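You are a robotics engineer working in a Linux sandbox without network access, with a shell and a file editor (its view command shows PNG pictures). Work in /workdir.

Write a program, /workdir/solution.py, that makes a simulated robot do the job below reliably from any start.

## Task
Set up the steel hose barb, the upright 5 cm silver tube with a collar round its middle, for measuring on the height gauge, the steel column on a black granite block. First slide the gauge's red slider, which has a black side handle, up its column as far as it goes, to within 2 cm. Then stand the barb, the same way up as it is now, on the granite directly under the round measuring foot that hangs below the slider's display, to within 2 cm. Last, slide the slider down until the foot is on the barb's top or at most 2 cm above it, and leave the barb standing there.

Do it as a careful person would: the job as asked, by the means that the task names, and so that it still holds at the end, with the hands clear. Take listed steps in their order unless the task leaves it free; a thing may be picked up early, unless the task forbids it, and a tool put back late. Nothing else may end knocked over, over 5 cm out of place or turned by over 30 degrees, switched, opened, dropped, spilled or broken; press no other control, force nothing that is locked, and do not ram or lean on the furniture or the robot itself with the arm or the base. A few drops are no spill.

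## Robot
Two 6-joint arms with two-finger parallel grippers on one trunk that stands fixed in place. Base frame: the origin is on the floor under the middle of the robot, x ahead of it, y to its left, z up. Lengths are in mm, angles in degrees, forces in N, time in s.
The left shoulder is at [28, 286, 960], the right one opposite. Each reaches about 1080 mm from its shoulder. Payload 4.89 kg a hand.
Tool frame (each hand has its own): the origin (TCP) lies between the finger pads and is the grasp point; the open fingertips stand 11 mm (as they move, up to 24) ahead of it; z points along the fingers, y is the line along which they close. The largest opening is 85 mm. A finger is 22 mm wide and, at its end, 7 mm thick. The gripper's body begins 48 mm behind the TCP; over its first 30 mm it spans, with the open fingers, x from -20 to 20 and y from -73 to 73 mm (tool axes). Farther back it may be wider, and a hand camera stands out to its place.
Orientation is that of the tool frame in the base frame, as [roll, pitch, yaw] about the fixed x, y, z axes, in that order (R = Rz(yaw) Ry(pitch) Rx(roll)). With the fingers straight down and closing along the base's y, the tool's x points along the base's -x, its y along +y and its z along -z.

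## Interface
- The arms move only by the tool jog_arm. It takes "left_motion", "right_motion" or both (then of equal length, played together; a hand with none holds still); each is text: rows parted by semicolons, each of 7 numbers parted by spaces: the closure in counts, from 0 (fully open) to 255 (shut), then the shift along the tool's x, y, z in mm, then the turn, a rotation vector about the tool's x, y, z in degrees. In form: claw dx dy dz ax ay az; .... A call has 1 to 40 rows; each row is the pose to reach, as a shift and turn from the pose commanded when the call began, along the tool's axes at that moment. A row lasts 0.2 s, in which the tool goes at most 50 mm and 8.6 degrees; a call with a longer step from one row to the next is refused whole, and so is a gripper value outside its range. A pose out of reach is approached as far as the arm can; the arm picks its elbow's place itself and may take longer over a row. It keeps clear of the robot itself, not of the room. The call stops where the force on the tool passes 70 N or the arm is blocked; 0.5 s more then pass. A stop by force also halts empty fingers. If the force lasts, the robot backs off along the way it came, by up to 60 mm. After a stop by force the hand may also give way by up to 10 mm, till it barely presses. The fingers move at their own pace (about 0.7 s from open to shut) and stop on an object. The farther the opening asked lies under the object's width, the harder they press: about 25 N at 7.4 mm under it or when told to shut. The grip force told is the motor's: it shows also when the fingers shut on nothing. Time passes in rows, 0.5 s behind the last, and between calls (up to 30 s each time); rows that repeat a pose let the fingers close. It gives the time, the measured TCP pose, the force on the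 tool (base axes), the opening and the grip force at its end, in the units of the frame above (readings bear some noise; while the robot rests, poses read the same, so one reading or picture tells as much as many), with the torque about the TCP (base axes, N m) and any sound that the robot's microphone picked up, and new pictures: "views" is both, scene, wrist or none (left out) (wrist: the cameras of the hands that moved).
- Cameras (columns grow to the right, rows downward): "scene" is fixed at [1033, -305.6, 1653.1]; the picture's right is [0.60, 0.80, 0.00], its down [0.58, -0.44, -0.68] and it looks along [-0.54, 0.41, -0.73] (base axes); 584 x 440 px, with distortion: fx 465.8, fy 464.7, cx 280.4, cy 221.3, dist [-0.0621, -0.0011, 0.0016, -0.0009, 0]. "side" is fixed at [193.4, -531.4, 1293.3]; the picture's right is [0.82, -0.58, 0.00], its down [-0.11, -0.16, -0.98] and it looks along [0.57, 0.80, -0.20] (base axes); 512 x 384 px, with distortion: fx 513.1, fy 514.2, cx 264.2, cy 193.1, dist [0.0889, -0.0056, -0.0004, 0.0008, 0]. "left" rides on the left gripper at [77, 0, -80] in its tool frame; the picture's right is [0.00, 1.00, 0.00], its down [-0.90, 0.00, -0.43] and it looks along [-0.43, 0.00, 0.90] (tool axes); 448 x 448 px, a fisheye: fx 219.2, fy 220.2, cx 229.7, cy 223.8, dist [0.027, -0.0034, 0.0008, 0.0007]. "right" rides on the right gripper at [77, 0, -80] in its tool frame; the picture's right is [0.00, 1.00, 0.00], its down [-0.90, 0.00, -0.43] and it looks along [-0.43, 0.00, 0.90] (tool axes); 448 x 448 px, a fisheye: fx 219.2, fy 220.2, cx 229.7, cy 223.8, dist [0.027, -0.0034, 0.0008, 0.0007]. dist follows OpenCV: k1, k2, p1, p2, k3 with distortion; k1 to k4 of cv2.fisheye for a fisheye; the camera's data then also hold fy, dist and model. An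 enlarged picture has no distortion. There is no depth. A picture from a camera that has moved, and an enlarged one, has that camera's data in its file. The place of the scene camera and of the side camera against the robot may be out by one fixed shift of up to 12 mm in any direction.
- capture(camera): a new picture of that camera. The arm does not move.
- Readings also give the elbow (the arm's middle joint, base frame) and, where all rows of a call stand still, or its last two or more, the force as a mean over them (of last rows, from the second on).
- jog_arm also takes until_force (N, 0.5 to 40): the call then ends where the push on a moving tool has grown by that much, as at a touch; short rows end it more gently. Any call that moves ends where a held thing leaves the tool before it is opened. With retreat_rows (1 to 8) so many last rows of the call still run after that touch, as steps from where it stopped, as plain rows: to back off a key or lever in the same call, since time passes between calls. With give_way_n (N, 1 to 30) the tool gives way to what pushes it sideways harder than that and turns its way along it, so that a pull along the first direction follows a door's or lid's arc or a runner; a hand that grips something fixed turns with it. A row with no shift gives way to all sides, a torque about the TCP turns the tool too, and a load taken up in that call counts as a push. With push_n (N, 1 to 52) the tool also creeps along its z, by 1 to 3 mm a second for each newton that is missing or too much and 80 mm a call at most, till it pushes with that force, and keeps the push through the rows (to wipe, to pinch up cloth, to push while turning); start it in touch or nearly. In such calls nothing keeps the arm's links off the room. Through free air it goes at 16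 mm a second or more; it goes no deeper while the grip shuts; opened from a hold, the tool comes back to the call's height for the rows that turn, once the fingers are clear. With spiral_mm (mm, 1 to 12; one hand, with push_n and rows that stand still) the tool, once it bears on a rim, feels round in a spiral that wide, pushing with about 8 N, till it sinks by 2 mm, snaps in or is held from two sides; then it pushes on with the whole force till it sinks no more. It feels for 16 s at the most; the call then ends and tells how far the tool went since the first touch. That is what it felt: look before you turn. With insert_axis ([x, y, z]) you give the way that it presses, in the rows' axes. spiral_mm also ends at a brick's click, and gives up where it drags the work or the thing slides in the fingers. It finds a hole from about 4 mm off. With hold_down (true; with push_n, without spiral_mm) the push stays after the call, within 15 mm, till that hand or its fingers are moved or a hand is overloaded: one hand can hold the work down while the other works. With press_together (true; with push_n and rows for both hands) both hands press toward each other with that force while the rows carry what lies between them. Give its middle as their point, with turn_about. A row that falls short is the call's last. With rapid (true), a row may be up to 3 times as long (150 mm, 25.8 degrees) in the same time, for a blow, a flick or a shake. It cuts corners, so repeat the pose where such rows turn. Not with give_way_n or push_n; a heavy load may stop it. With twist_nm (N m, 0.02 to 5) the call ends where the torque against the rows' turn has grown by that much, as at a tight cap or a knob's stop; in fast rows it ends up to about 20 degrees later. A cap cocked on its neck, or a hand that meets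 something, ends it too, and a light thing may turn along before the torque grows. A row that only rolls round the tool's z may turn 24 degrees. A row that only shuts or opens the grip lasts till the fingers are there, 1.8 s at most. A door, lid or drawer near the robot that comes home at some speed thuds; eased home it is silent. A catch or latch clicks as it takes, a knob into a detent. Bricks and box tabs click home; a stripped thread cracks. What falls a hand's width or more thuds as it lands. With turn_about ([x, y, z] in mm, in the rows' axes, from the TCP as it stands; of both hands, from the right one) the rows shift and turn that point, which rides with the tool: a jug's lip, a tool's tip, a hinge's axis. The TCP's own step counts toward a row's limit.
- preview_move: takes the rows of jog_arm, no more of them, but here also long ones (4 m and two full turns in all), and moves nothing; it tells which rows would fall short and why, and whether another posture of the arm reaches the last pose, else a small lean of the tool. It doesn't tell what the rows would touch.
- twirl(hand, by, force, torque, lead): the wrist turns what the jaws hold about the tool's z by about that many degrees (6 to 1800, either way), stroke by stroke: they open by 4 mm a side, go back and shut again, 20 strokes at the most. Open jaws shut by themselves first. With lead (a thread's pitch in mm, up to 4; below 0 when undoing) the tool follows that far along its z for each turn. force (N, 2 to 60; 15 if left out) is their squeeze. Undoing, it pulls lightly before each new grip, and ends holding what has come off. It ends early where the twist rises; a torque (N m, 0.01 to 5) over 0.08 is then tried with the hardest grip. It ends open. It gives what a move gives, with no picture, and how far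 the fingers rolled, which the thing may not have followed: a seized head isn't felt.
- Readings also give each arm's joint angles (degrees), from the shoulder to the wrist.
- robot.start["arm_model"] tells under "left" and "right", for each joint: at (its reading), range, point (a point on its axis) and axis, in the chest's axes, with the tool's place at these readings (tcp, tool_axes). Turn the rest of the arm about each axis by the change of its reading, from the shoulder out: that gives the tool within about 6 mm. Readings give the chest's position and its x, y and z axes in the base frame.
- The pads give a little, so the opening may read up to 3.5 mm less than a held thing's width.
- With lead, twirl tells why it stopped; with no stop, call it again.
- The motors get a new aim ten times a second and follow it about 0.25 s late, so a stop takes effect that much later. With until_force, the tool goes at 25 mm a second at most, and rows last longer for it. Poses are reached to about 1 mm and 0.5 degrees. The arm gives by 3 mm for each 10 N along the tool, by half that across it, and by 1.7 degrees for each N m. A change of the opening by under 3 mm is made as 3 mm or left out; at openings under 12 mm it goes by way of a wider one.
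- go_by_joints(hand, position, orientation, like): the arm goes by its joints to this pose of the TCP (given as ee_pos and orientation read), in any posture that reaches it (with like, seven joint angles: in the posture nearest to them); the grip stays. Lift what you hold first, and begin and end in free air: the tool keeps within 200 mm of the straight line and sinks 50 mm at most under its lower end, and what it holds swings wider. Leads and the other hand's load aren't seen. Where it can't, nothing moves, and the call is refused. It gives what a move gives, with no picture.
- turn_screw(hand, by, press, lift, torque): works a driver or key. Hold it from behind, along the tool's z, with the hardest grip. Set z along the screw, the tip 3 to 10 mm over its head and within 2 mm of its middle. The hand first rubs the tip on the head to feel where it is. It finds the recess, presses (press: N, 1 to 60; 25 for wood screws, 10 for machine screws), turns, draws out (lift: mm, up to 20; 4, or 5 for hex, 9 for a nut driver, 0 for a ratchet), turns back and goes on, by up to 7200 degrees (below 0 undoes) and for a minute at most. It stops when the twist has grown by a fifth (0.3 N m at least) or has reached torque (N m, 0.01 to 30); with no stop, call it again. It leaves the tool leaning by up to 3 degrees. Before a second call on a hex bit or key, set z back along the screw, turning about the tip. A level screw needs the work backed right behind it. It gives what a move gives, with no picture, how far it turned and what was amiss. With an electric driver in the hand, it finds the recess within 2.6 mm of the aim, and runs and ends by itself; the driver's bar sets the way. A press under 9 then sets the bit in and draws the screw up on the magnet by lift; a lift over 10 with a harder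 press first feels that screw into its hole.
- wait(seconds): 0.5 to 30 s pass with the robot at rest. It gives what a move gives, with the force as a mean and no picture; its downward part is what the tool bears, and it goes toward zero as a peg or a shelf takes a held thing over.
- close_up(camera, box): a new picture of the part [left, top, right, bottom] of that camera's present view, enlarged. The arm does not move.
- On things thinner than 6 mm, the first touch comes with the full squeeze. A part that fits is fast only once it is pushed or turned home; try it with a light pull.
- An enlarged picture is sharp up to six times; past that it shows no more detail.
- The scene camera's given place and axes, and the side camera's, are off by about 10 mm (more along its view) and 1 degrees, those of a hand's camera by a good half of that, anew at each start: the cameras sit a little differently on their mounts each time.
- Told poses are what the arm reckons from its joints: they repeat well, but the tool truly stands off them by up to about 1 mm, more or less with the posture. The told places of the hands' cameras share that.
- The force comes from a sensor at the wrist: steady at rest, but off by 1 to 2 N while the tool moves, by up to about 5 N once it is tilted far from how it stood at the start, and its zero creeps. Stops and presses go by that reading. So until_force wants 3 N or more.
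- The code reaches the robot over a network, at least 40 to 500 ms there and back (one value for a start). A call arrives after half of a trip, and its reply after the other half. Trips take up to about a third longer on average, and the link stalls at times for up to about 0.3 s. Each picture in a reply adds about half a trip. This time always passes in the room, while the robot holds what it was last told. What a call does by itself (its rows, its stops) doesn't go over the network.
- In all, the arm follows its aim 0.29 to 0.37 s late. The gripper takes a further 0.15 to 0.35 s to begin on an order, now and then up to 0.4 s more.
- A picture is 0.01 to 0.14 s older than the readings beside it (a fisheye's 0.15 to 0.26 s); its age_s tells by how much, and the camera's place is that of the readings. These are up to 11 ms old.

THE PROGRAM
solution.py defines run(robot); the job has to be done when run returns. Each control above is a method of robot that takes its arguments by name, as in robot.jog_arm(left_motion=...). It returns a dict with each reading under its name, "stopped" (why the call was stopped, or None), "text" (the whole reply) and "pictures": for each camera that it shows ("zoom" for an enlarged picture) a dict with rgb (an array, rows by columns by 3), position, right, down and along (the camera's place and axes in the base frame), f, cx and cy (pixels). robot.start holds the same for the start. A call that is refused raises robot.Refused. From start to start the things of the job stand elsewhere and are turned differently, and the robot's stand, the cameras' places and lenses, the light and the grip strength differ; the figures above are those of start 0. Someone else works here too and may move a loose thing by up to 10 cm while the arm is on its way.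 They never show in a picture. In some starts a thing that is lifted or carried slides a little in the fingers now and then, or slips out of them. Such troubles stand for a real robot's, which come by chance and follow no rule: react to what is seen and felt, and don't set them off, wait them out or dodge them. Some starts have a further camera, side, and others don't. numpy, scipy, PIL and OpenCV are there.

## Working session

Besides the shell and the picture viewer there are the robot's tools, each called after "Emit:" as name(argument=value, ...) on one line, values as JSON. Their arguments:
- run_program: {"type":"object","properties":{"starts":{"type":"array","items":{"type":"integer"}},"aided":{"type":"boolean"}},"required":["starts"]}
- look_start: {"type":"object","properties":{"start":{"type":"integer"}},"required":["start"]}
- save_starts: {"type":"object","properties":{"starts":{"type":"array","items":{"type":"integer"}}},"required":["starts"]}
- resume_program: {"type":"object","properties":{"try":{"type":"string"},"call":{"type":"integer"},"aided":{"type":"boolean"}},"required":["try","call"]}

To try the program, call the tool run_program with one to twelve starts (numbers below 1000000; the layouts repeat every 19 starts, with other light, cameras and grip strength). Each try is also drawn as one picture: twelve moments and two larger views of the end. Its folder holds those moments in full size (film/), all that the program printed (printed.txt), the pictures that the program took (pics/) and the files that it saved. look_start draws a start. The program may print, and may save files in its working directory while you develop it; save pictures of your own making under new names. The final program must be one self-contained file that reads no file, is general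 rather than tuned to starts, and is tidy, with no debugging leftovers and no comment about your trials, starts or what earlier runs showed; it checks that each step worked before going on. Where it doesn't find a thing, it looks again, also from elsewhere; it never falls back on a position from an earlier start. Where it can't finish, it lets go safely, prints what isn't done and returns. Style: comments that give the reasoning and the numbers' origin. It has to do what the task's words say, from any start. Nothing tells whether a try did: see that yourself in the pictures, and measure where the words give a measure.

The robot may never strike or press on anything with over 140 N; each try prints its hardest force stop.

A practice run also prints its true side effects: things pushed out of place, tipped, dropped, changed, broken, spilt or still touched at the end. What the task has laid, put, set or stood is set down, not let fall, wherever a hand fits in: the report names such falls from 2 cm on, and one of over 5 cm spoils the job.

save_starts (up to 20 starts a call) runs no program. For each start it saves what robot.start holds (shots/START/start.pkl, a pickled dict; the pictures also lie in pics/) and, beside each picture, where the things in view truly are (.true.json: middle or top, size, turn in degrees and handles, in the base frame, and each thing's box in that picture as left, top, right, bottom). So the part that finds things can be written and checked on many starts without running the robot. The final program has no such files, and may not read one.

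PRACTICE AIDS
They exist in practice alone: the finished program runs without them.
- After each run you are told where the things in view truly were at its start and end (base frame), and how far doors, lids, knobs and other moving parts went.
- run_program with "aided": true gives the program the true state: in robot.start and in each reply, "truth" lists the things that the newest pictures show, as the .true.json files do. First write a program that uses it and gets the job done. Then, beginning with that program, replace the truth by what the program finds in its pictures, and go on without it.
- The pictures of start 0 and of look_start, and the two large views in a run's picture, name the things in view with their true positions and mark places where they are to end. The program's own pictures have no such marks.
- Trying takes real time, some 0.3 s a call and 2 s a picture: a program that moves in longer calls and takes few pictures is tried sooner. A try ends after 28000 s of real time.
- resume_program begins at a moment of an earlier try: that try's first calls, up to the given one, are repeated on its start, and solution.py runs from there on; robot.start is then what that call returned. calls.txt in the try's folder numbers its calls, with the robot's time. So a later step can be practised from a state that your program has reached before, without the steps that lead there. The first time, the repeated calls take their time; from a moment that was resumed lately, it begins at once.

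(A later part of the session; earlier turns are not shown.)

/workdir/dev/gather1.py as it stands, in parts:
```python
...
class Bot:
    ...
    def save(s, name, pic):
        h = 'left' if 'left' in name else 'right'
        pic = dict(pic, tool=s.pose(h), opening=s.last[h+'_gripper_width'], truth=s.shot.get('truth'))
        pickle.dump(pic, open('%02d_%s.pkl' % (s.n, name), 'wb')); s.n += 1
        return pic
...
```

View /workdir/dev/ends.png

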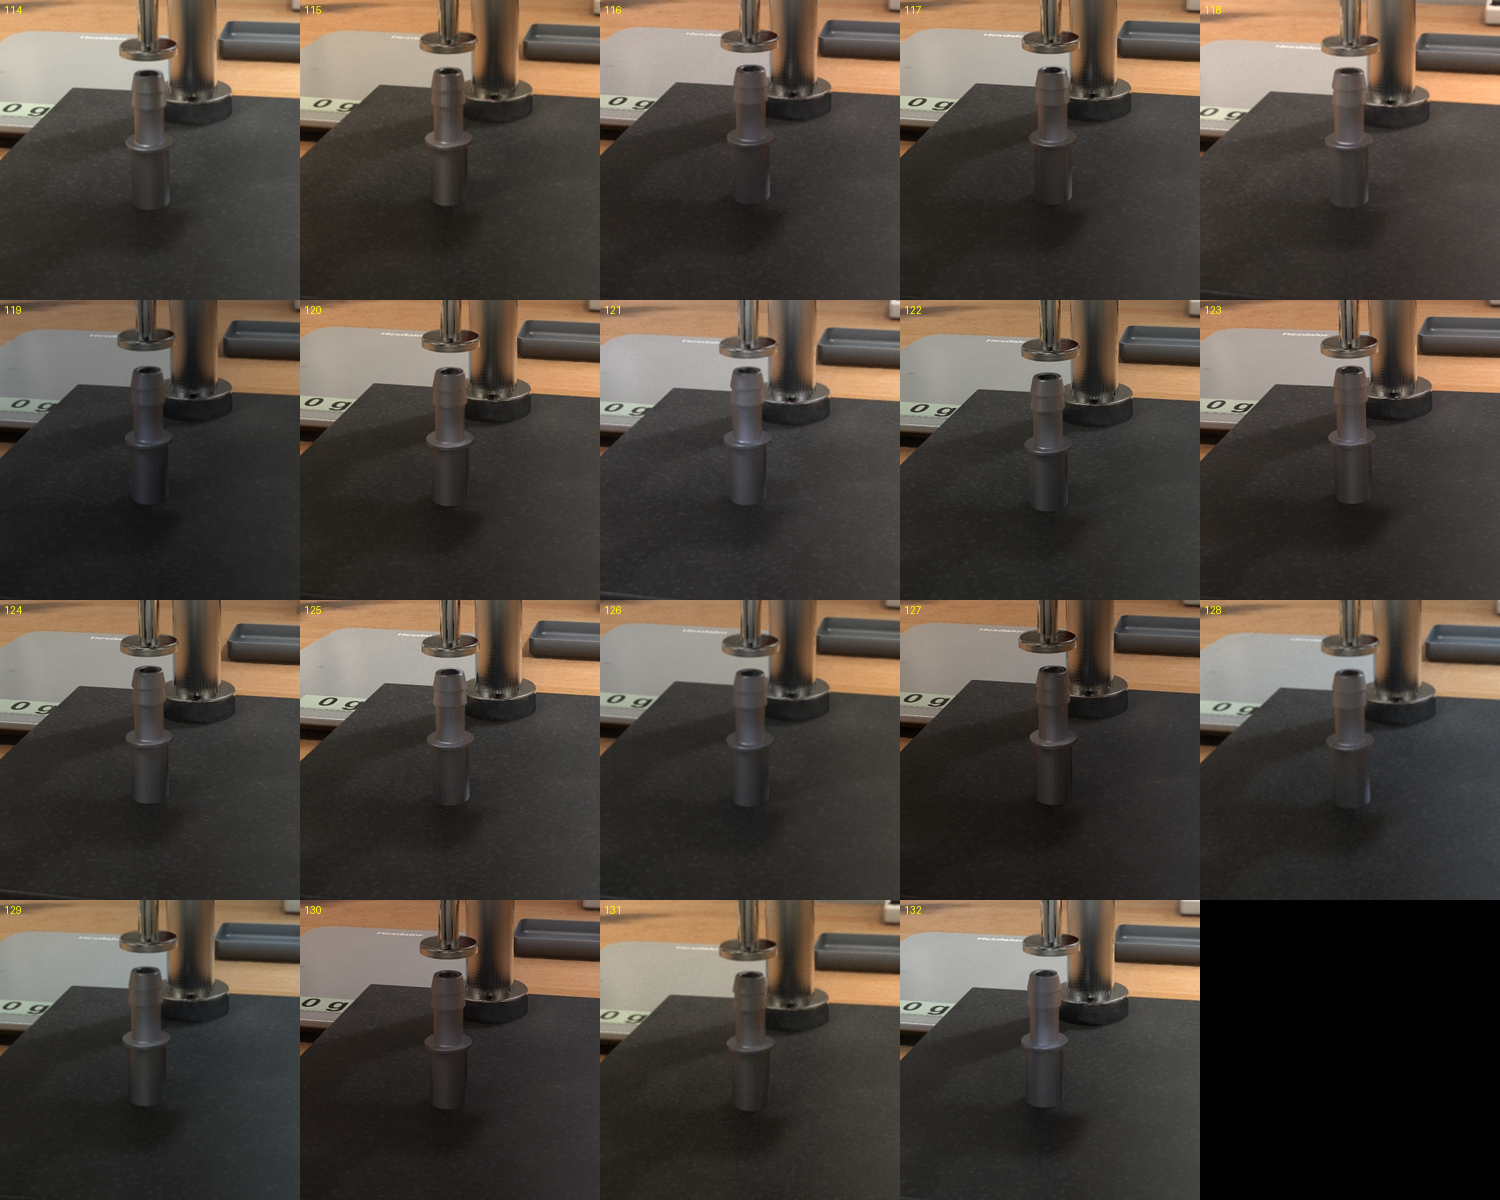

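Emit:
run_program(starts=[2001,3417,5230,7777,10450,23456,31009,48211,65002,77319,90125,123456])

```text
start 2001: the program ran to its end; ended at 130 s after 58 calls; force stops 0; side effects: none; picture: runs/017_start2001/film.png
truly, at the start (base frame, mm): slider of the height gauge middle [679.0, 148.0, 989.0], slid to 13.9 (shut 140.0, open 0.0); steel hose barb middle [529.0, -90.0, 886.0], turned 119.0 degrees; granite under the gauge's foot top [630.0, 150.0, 905.0], turned -90.0 degrees; on key of the height gauge middle [614.0, 150.0, 973.0], slid to -0.0 (shut 0.0, open 2.0)
truly, at the end (base frame, mm): slider of the height gauge middle [679.0, 148.0, 1036.0], slid to 61.0 (shut 140.0, open 0.0); steel hose barb middle [631.0, 150.0, 931.0], turned 119.0 degrees; granite under the gauge's foot top [630.0, 150.0, 905.0], turned -90.0 degrees; on key of the height gauge middle [614.0, 150.0, 1020.0], slid to -0.0 (shut 0.0, open 2.0); height gauge middle [660.0, 150.0, 1007.0], turned -90.0 degrees
truly, parts that move: slider of the height gauge slides from 140 (shut) to 0 (open) mm: 13.9 at the start, 13.6 to 140 on the way, 61 at the end; on key of the height gauge slides from 0 (shut) to 2 (open) mm: -0 at the start, -0 to -0 on the way, -0 at the end; parts scale tare button slides from 0 (shut) to 2 (open) mm: -0 at the start, -0 to -0 on the way, -0 at the end; arm of the inspection lamp turns from 0 (shut) to 70 (open) degrees: 0 at the start, 0 to 0 on the way, 0 at the end
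Done: the barb stands under the foot, 10 mm below it.

start 3417: the program ran to its end; ended at 267 s after 109 calls; force stops 0; side effects: none; picture: runs/017_start3417/film.png
truly, at the start (base frame, mm): slider of the height gauge middle [679.0, 148.0, 989.0], slid to 13.9 (shut 140.0, open 0.0); steel hose barb middle [589.0, -268.0, 886.0], turned -72.0 degrees; granite under the gauge's foot top [630.0, 150.0, 905.0], turned -90.0 degrees; on key of the height gauge middle [614.0, 150.0, 973.0], slid to -0.0 (shut 0.0, open 2.0)
truly, at the end (base frame, mm): slider of the height gauge middle [679.0, 148.0, 1035.0], slid to 59.3 (shut 140.0, open 0.0); steel hose barb middle [632.0, 151.0, 931.0], turned 16.0 degrees; granite under the gauge's foot top [630.0, 150.0, 905.0], turned -90.0 degrees; on key of the height gauge middle [614.0, 150.0, 1018.0], slid to -0.0 (shut 0.0, open 2.0); height gauge middle [660.0, 150.0, 1007.0], turned -90.0 degrees; steel lock nut middle [836.0, -62.0, 862.0], turned -179.0 degrees; bronze bush middle [833.0, -90.0, 865.0], turned -90.0 degrees
truly, parts that move: slider of the height gauge slides from 140 (shut) to 0 (open) mm: 13.9 at the start, 13.8 to 140 on the way, 59.3 at the end; on key of the height gauge slides from 0 (shut) to 2 (open) mm: -0 at the start, -0 to -0 on the way, -0 at the end; parts scale tare button slides from 0 (shut) to 2 (open) mm: -0 at the start, -0 to -0 on the way, -0 at the end; arm of the inspection lamp turns from 0 (shut) to 70 (open) degrees: 0 at the start, 0 to 0 on the way, 0 at the end
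The barb has got away from the fingers.
Done: the barb stands under the foot, 9 mm below it.

start 5230: the program ran to its end; ended at 118 s after 58 calls; force stops 0; side effects: none; picture: runs/017_start5230/film.png
truly, at the start (base frame, mm): slider of the height gauge middle [729.0, 148.0, 989.0], slid to 13.9 (shut 140.0, open 0.0); steel hose barb middle [560.0, -95.0, 886.0], turned -78.0 degrees; granite under the gauge's foot top [680.0, 150.0, 905.0], turned -90.0 degrees; on key of the height gauge middle [664.0, 150.0, 973.0], slid to -0.0 (shut 0.0, open 2.0)
truly, at the end (base frame, mm): slider of the height gauge middle [729.0, 147.0, 1036.0], slid to 61.0 (shut 140.0, open 0.0); steel hose barb middle [679.0, 149.0, 931.0], turned -78.0 degrees; granite under the gauge's foot top [680.0, 150.0, 905.0], turned -90.0 degrees; on key of the height gauge middle [664.0, 150.0, 1020.0], slid to -0.0 (shut 0.0, open 2.0); height gauge middle [710.0, 150.0, 1007.0], turned -90.0 degrees; steel lock nut middle [886.0, -62.0, 862.0], turned -179.0 degrees; bronze bush middle [883.0, -90.0, 865.0], turned -90.0 degrees
truly, parts that move: slider of the height gauge slides from 140 (shut) to 0 (open) mm: 13.9 at the start, 13.9 to 140 on the way, 61 at the end; on key of the height gauge slides from 0 (shut) to 2 (open) mm: -0 at the start, -0 to -0 on the way, -0 at the end; parts scale tare button slides from 0 (shut) to 2 (open) mm: -0 at the start, -0 to -0 on the way, -0 at the end; arm of the inspection lamp turns from 0 (shut) to 70 (open) degrees: 0 at the start, 0 to 0 on the way, 0 at the end
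Done: the barb stands under the foot, 10 mm below it.

start 7777: the program ran to its end; ended at 122 s after 58 calls; force stops 0; side effects: none; picture: runs/017_start7777/film.png
truly, at the start (base frame, mm): slider of the height gauge middle [679.0, 148.0, 989.0], slid to 13.9 (shut 140.0, open 0.0); steel hose barb middle [529.0, -90.0, 886.0], turned 119.0 degrees; granite under the gauge's foot top [630.0, 150.0, 905.0], turned -90.0 degrees; on key of the height gauge middle [614.0, 150.0, 973.0], slid to -0.0 (shut 0.0, open 2.0)
truly, at the end (base frame, mm): slider of the height gauge middle [679.0, 148.0, 1035.0], slid to 59.3 (shut 140.0, open 0.0); steel hose barb middle [631.0, 149.0, 931.0], turned 119.0 degrees; granite under the gauge's foot top [630.0, 150.0, 905.0], turned -90.0 degrees; on key of the height gauge middle [614.0, 150.0, 1018.0], slid to -0.0 (shut 0.0, open 2.0); height gauge middle [660.0, 150.0, 1007.0], turned -90.0 degrees; parts scale tare button middle [789.0, 210.0, 879.0], slid to -0.0 (shut 0.0, open 2.0)
truly, parts that move: slider of the height gauge slides from 140 (shut) to 0 (open) mm: 13.9 at the start, 13.8 to 140 on the way, 59.3 at the end; on key of the height gauge slides from 0 (shut) to 2 (open) mm: -0 at the start, -0 to -0 on the way, -0 at the end; parts scale tare button slides from 0 (shut) to 2 (open) mm: -0 at the start, -0 to -0 on the way, -0 at the end; arm of the inspection lamp turns from 0 (shut) to 70 (open) degrees: 0 at the start, 0 to 0 on the way, 0 at the end
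Done: the barb stands under the foot, 8 mm below it.

start 10450: the program ran to its end; ended at 117 s after 58 calls; force stops 0; side effects: none; picture: runs/017_start10450/film.png
truly, at the start (base frame, mm): slider of the height gauge middle [729.0, 148.0, 989.0], slid to 13.9 (shut 140.0, open 0.0); steel hose barb middle [844.0, -36.0, 886.0], turned -175.0 degrees; granite under the gauge's foot top [680.0, 150.0, 905.0], turned -90.0 degrees; on key of the height gauge middle [664.0, 150.0, 973.0], slid to -0.0 (shut 0.0, open 2.0); height gauge middle [710.0, 150.0, 1007.0], turned -90.0 degrees
truly, at the end (base frame, mm): slider of the height gauge middle [730.0, 148.0, 1036.0], slid to 60.7 (shut 140.0, open 0.0); steel hose barb middle [680.0, 147.0, 931.0], turned -175.0 degrees; granite under the gauge's foot top [680.0, 150.0, 905.0], turned -90.0 degrees; on key of the height gauge middle [665.0, 150.0, 1020.0], slid to -0.0 (shut 0.0, open 2.0); height gauge middle [710.0, 150.0, 1007.0], turned -90.0 degrees; parts scale tare button middle [839.0, 210.0, 879.0], slid to -0.0 (shut 0.0, open 2.0); steel lock nut middle [886.0, -62.0, 862.0], turned -179.0 degrees; bronze bush middle [883.0, -90.0, 865.0], turned -90.0 degrees
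truly, parts that move: slider of the height gauge slides from 140 (shut) to 0 (open) mm: 13.9 at the start, 13.8 to 140 on the way, 60.7 at the end; on key of the height gauge slides from 0 (shut) to 2 (open) mm: -0 at the start, -0 to -0 on the way, -0 at the end; parts scale tare button slides from 0 (shut) to 2 (open) mm: -0 at the start, -0 to -0 on the way, -0 at the end; arm of the inspection lamp turns from 0 (shut) to 70 (open) degrees: 0 at the start, 0 to 0 on the way, 0 at the end
Done: the barb stands under the foot, 10 mm below it.

start 23456: the program ran to its end; ended at 125 s after 58 calls; force stops 0; side effects: none; picture: runs/017_start23456/film.png
truly, at the start (base frame, mm): slider of the height gauge middle [679.0, 98.0, 989.0], slid to 13.9 (shut 140.0, open 0.0); steel hose barb middle [658.0, -51.0, 886.0], turned 107.0 degrees; granite under the gauge's foot top [630.0, 100.0, 905.0], turned -90.0 degrees; on key of the height gauge middle [614.0, 100.0, 973.0], slid to -0.0 (shut 0.0, open 2.0)
truly, at the end (base frame, mm): slider of the height gauge middle [679.0, 98.0, 1037.0], slid to 61.2 (shut 140.0, open 0.0); steel hose barb middle [630.0, 100.0, 931.0], turned 106.0 degrees; granite under the gauge's foot top [630.0, 100.0, 905.0], turned -90.0 degrees; on key of the height gauge middle [614.0, 100.0, 1020.0], slid to -0.0 (shut 0.0, open 2.0); height gauge middle [660.0, 100.0, 1007.0], turned -90.0 degrees; parts scale tare button middle [789.0, 160.0, 879.0], slid to -0.0 (shut 0.0, open 2.0); steel lock nut middle [836.0, -112.0, 862.0], turned -179.0 degrees; bronze bush middle [833.0, -140.0, 865.0], turned -90.0 degrees
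truly, parts that move: slider of the height gauge slides from 140 (shut) to 0 (open) mm: 13.9 at the start, 13.8 to 140 on the way, 61.2 at the end; on key of the height gauge slides from 0 (shut) to 2 (open) mm: -0 at the start, -0 to -0 on the way, -0 at the end; parts scale tare button slides from 0 (shut) to 2 (open) mm: -0 at the start, -0 to -0 on the way, -0 at the end; arm of the inspection lamp turns from 0 (shut) to 70 (open) degrees: 0 at the start, 0 to 0 on the way, 0 at the end
Done: the barb stands under the foot, 10 mm below it.

start 31009: the program ran to its end; ended at 135 s after 58 calls; force stops 0; side effects: none; picture: runs/017_start31009/film.png
truly, at the start (base frame, mm): slider of the height gauge middle [729.0, 148.0, 989.0], slid to 13.9 (shut 140.0, open 0.0); steel hose barb middle [884.0, -173.0, 886.0], turned -32.0 degrees; granite under the gauge's foot top [680.0, 150.0, 905.0], turned -90.0 degrees; on key of the height gauge middle [664.0, 150.0, 973.0], slid to -0.0 (shut 0.0, open 2.0)
truly, at the end (base frame, mm): slider of the height gauge middle [730.0, 147.0, 1038.0], slid to 62.4 (shut 140.0, open 0.0); steel hose barb middle [681.0, 149.0, 931.0], turned -31.0 degrees; granite under the gauge's foot top [681.0, 149.0, 905.0], turned -89.0 degrees; on key of the height gauge middle [665.0, 149.0, 1021.0], slid to -0.0 (shut 0.0, open 2.0); height gauge middle [711.0, 149.0, 1007.0], turned -89.0 degrees; parts scale tare button middle [839.0, 210.0, 879.0], slid to -0.0 (shut 0.0, open 2.0); steel lock nut middle [886.0, -62.0, 862.0], turned -179.0 degrees; bronze bush middle [883.0, -90.0, 865.0], turned -90.0 degrees
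truly, parts that move: slider of the height gauge slides from 140 (shut) to 0 (open) mm: 13.9 at the start, 13.7 to 140 on the way, 62.4 at the end; on key of the height gauge slides from 0 (shut) to 2 (open) mm: -0 at the start, -0 to -0 on the way, -0 at the end; parts scale tare button slides from 0 (shut) to 2 (open) mm: -0 at the start, -0 to -0 on the way, -0 at the end; arm of the inspection lamp turns from 0 (shut) to 70 (open) degrees: 0 at the start, 0 to 0 on the way, 0 at the end
Done: the barb stands under the foot, 11 mm below it.

start 48211: the program ran to its end; ended at 117 s after 58 calls; force stops 0; side effects: none; picture: runs/017_start48211/film.png
truly, at the start (base frame, mm): slider of the height gauge middle [729.0, 98.0, 989.0], slid to 13.9 (shut 140.0, open 0.0); steel hose barb middle [806.0, -96.0, 886.0], turned 91.0 degrees; granite under the gauge's foot top [680.0, 100.0, 905.0], turned -90.0 degrees; on key of the height gauge middle [664.0, 100.0, 973.0], slid to -0.0 (shut 0.0, open 2.0); height gauge middle [710.0, 100.0, 1007.0], turned -90.0 degrees
truly, at the end (base frame, mm): slider of the height gauge middle [729.0, 98.0, 1035.0], slid to 59.1 (shut 140.0, open 0.0); steel hose barb middle [681.0, 99.0, 931.0], turned 91.0 degrees; granite under the gauge's foot top [680.0, 100.0, 905.0], turned -90.0 degrees; on key of the height gauge middle [664.0, 100.0, 1018.0], slid to -0.0 (shut 0.0, open 2.0); height gauge middle [710.0, 100.0, 1007.0], turned -90.0 degrees; parts scale tare button middle [839.0, 160.0, 879.0], slid to -0.0 (shut 0.0, open 2.0); steel lock nut middle [886.0, -112.0, 862.0], turned -179.0 degrees; bronze bush middle [883.0, -140.0, 865.0], turned -90.0 degrees
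truly, parts that move: slider of the height gauge slides from 140 (shut) to 0 (open) mm: 13.9 at the start, 13.7 to 140 on the way, 59.1 at the end; on key of the height gauge slides from 0 (shut) to 2 (open) mm: -0 at the start, -0 to -0 on the way, -0 at the end; parts scale tare button slides from 0 (shut) to 2 (open) mm: -0 at the start, -0 to -0 on the way, -0 at the end; arm of the inspection lamp turns from 0 (shut) to 70 (open) degrees: 0 at the start, 0 to 0 on the way, 0 at the end
Done: the barb stands under the foot, 8 mm below it.

start 65002: the program ran to its end; ended at 118 s after 58 calls; force stops 0; side effects: none; picture: runs/017_start65002/film.png
truly, at the start (base frame, mm): slider of the height gauge middle [679.0, 148.0, 989.0], slid to 13.9 (shut 140.0, open 0.0); steel hose barb middle [683.0, -233.0, 886.0], turned -31.0 degrees; granite under the gauge's foot top [630.0, 150.0, 905.0], turned -90.0 degrees; on key of the height gauge middle [614.0, 150.0, 973.0], slid to -0.0 (shut 0.0, open 2.0)
truly, at the end (base frame, mm): slider of the height gauge middle [679.0, 148.0, 1037.0], slid to 61.3 (shut 140.0, open 0.0); steel hose barb middle [631.0, 149.0, 931.0], turned -31.0 degrees; granite under the gauge's foot top [630.0, 150.0, 905.0], turned -90.0 degrees; on key of the height gauge middle [614.0, 150.0, 1020.0], slid to -0.0 (shut 0.0, open 2.0); height gauge middle [660.0, 150.0, 1007.0], turned -90.0 degrees; parts scale tare button middle [789.0, 210.0, 879.0], slid to -0.0 (shut 0.0, open 2.0); steel lock nut middle [836.0, -62.0, 862.0], turned -179.0 degrees; bronze bush middle [833.0, -90.0, 865.0], turned -90.0 degrees
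truly, parts that move: slider of the height gauge slides from 140 (shut) to 0 (open) mm: 13.9 at the start, 13.9 to 140 on the way, 61.3 at the end; on key of the height gauge slides from 0 (shut) to 2 (open) mm: -0 at the start, -0 to -0 on the way, -0 at the end; parts scale tare button slides from 0 (shut) to 2 (open) mm: -0 at the start, -0 to -0 on the way, -0 at the end; arm of the inspection lamp turns from 0 (shut) to 70 (open) degrees: 0 at the start, 0 to 0 on the way, 0 at the end
Done: the barb stands under the foot, 10 mm below it.

start 77319: the program ran to its end; ended at 135 s after 58 calls; force stops 0; side effects: none; picture: runs/017_start77319/film.png
truly, at the start (base frame, mm): slider of the height gauge middle [729.0, 98.0, 989.0], slid to 13.9 (shut 140.0, open 0.0); steel hose barb middle [806.0, -96.0, 886.0], turned 91.0 degrees; granite under the gauge's foot top [680.0, 100.0, 905.0], turned -90.0 degrees
truly, at the end (base frame, mm): slider of the height gauge middle [730.0, 98.0, 1034.0], slid to 59.0 (shut 140.0, open 0.0); steel hose barb middle [679.0, 99.0, 931.0], turned 92.0 degrees; granite under the gauge's foot top [680.0, 100.0, 905.0], turned -90.0 degrees; on key of the height gauge middle [665.0, 100.0, 1018.0], slid to -0.0 (shut 0.0, open 2.0); height gauge middle [710.0, 100.0, 1007.0], turned -90.0 degrees; parts scale tare button middle [839.0, 160.0, 879.0], slid to -0.0 (shut 0.0, open 2.0)
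truly, parts that move: slider of the height gauge slides from 140 (shut) to 0 (open) mm: 13.9 at the start, 13.6 to 140 on the way, 59 at the end; on key of the height gauge slides from 0 (shut) to 2 (open) mm: -0 at the start, -0 to -0 on the way, -0 at the end; parts scale tare button slides from 0 (shut) to 2 (open) mm: -0 at the start, -0 to -0 on the way, -0 at the end; arm of the inspection lamp turns from 0 (shut) to 70 (open) degrees: 0 at the start, 0 to 0 on the way, 0 at the end
Done: the barb stands under the foot, 8 mm below it.

start 90125: the program ran to its end; ended at 123 s after 58 calls; force stops 0; side effects: none; picture: runs/017_start90125/film.png
truly, at the start (base frame, mm): slider of the height gauge middle [729.0, 98.0, 989.0], slid to 13.9 (shut 140.0, open 0.0); steel hose barb middle [806.0, -96.0, 886.0], turned 91.0 degrees; granite under the gauge's foot top [680.0, 100.0, 905.0], turned -90.0 degrees; on key of the height gauge middle [664.0, 100.0, 973.0], slid to -0.0 (shut 0.0, open 2.0); height gauge middle [710.0, 100.0, 1007.0], turned -90.0 degrees
truly, at the end (base frame, mm): slider of the height gauge middle [729.0, 98.0, 1035.0], slid to 60.0 (shut 140.0, open 0.0); steel hose barb middle [680.0, 100.0, 931.0], turned 91.0 degrees; granite under the gauge's foot top [680.0, 100.0, 905.0], turned -90.0 degrees; on key of the height gauge middle [664.0, 100.0, 1019.0], slid to -0.0 (shut 0.0, open 2.0); height gauge middle [710.0, 100.0, 1007.0], turned -90.0 degrees; parts scale tare button middle [839.0, 160.0, 879.0], slid to -0.0 (shut 0.0, open 2.0); steel lock nut middle [886.0, -112.0, 862.0], turned -179.0 degrees; bronze bush middle [883.0, -140.0, 865.0], turned -90.0 degrees
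truly, parts that move: slider of the height gauge slides from 140 (shut) to 0 (open) mm: 13.9 at the start, 13.8 to 140 on the way, 60 at the end; on key of the height gauge slides from 0 (shut) to 2 (open) mm: -0 at the start, -0 to -0 on the way, -0 at the end; parts scale tare button slides from 0 (shut) to 2 (open) mm: -0 at the start, -0 to -0 on the way, -0 at the end; arm of the inspection lamp turns from 0 (shut) to 70 (open) degrees: 0 at the start, 0 to 0 on the way, 0 at the end
Done: the barb stands under the foot, 9 mm below it.

start 123456: the program ran to its end; ended at 120 s after 58 calls; force stops 0; side effects: none; picture: runs/017_start123456/film.png
truly, at the start (base frame, mm): slider of the height gauge middle [679.0, 148.0, 989.0], slid to 13.9 (shut 140.0, open 0.0); steel hose barb middle [725.0, -265.0, 886.0], turned -47.0 degrees; granite under the gauge's foot top [630.0, 150.0, 905.0], turned -90.0 degrees; on key of the height gauge middle [614.0, 150.0, 973.0], slid to -0.0 (shut 0.0, open 2.0); height gauge middle [660.0, 150.0, 1007.0], turned -90.0 degrees
truly, at the end (base frame, mm): slider of the height gauge middle [680.0, 147.0, 1035.0], slid to 60.0 (shut 140.0, open 0.0); steel hose barb middle [632.0, 149.0, 931.0], turned -47.0 degrees; granite under the gauge's foot top [631.0, 149.0, 905.0], turned -90.0 degrees; on key of the height gauge middle [615.0, 149.0, 1019.0], slid to -0.0 (shut 0.0, open 2.0); height gauge middle [661.0, 150.0, 1007.0], turned -90.0 degrees; parts scale tare button middle [789.0, 210.0, 879.0], slid to -0.0 (shut 0.0, open 2.0); steel lock nut middle [836.0, -62.0, 862.0], turned -179.0 degrees; bronze bush middle [833.0, -90.0, 865.0], turned -90.0 degrees
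truly, parts that move: slider of the height gauge slides from 140 (shut) to 0 (open) mm: 13.9 at the start, 13.8 to 140 on the way, 60 at the end; on key of the height gauge slides from 0 (shut) to 2 (open) mm: -0 at the start, -0 to -0 on the way, -0 at the end; parts scale tare button slides from 0 (shut) to 2 (open) mm: -0 at the start, -0 to -0 on the way, -0 at the end; arm of the inspection lamp turns from 0 (shut) to 70 (open) degrees: 0 at the start, 0 to 0 on the way, 0 at the end
Done: the barb stands under the foot, 9 mm below it.
```

View /workdir/runs/017_start3417/film.png

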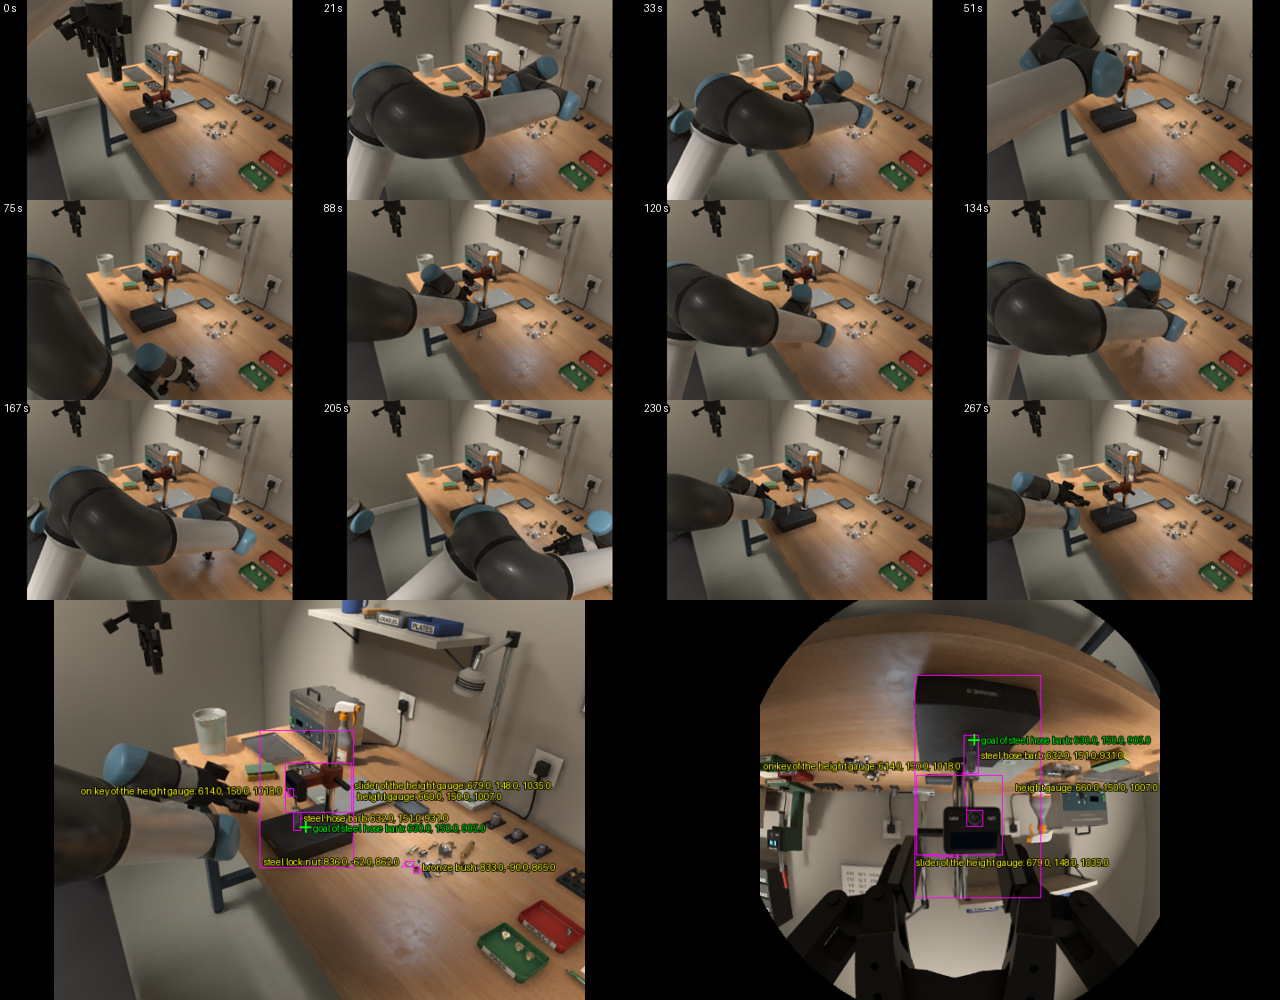

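```bash
cd /workdir && sed -n 36,109p runs/017_start3417/calls.txt | tr '\n' ';'; python3 - <<'E'
from PIL import Image, ImageDraw
import glob
fs=sorted(glob.glob('runs/017_start3417/pics/*_zoom.png'))
fs=[f for f in fs if int(f.split('/')[-1][:3])>=38]
n=len(fs); cols=7; s=220
o=Image.new('RGB',(cols*s,((n+cols-1)//cols)*s)); d=ImageDraw.Draw(o)
for k,f in enumerate(fs):
    o.paste(Image.open(f).convert('RGB').resize((s,s)).rotate(180),(s*(k%cols),s*(k//cols))); d.text((s*(k%cols)+4,s*(k//cols)+4),f.split('/')[-1][:3],fill='yellow')
o.save('dev/s3417.png')
E
```

```text
36 74.8 s jog_arm;37 77.1 s jog_arm;38 81.4 s jog_arm;39 82.7 s jog_arm;40 85.2 s jog_arm;41 87.5 s jog_arm;42 89.2 s jog_arm;43 89.4 s close_up;44 92.3 s jog_arm;45 92.5 s close_up;46 102.2 s jog_arm;47 102.4 s close_up;48 114.1 s jog_arm;49 114.3 s close_up;50 116.0 s jog_arm;51 120.3 s jog_arm;52 122.4 s jog_arm;53 124.5 s jog_arm;54 126.8 s jog_arm;55 129.7 s jog_arm;56 131.5 s jog_arm;57 133.9 s jog_arm;58 136.6 s jog_arm;59 136.8 s close_up;60 139.7 s jog_arm;61 139.9 s close_up;62 148.8 s jog_arm;63 149.1 s close_up;64 152.4 s jog_arm;65 152.6 s close_up;66 154.2 s jog_arm;67 158.5 s jog_arm;68 160.6 s jog_arm;69 162.5 s jog_arm;70 167.2 s jog_arm;71 169.9 s jog_arm;72 172.2 s jog_arm;73 174.5 s jog_arm;74 177.6 s jog_arm;75 177.9 s close_up;76 180.7 s jog_arm;77 181.0 s close_up;78 189.0 s jog_arm;79 189.2 s close_up;80 193.6 s jog_arm;81 193.8 s close_up;82 196.7 s jog_arm;83 196.9 s close_up;84 204.5 s jog_arm;85 206.0 s jog_arm;86 210.3 s jog_arm;87 212.4 s jog_arm;88 218.1 s jog_arm;89 220.0 s jog_arm;90 222.9 s jog_arm;91 226.0 s jog_arm;92 227.9 s jog_arm;93 230.3 s jog_arm;94 232.2 s jog_arm;95 232.4 s close_up;96 236.1 s jog_arm;97 236.3 s close_up;98 243.6 s jog_arm;99 245.1 s jog_arm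;100 245.3 s close_up;101 247.3 s jog_arm;102 250.6 s jog_arm;103 252.7 s jog_arm;104 257.2 s jog_arm;105 259.1 s jog_arm;106 261.8 s jog_arm;107 262.0 s close_up;108 266.1 s jog_arm;109 266.4 s close_up;
```

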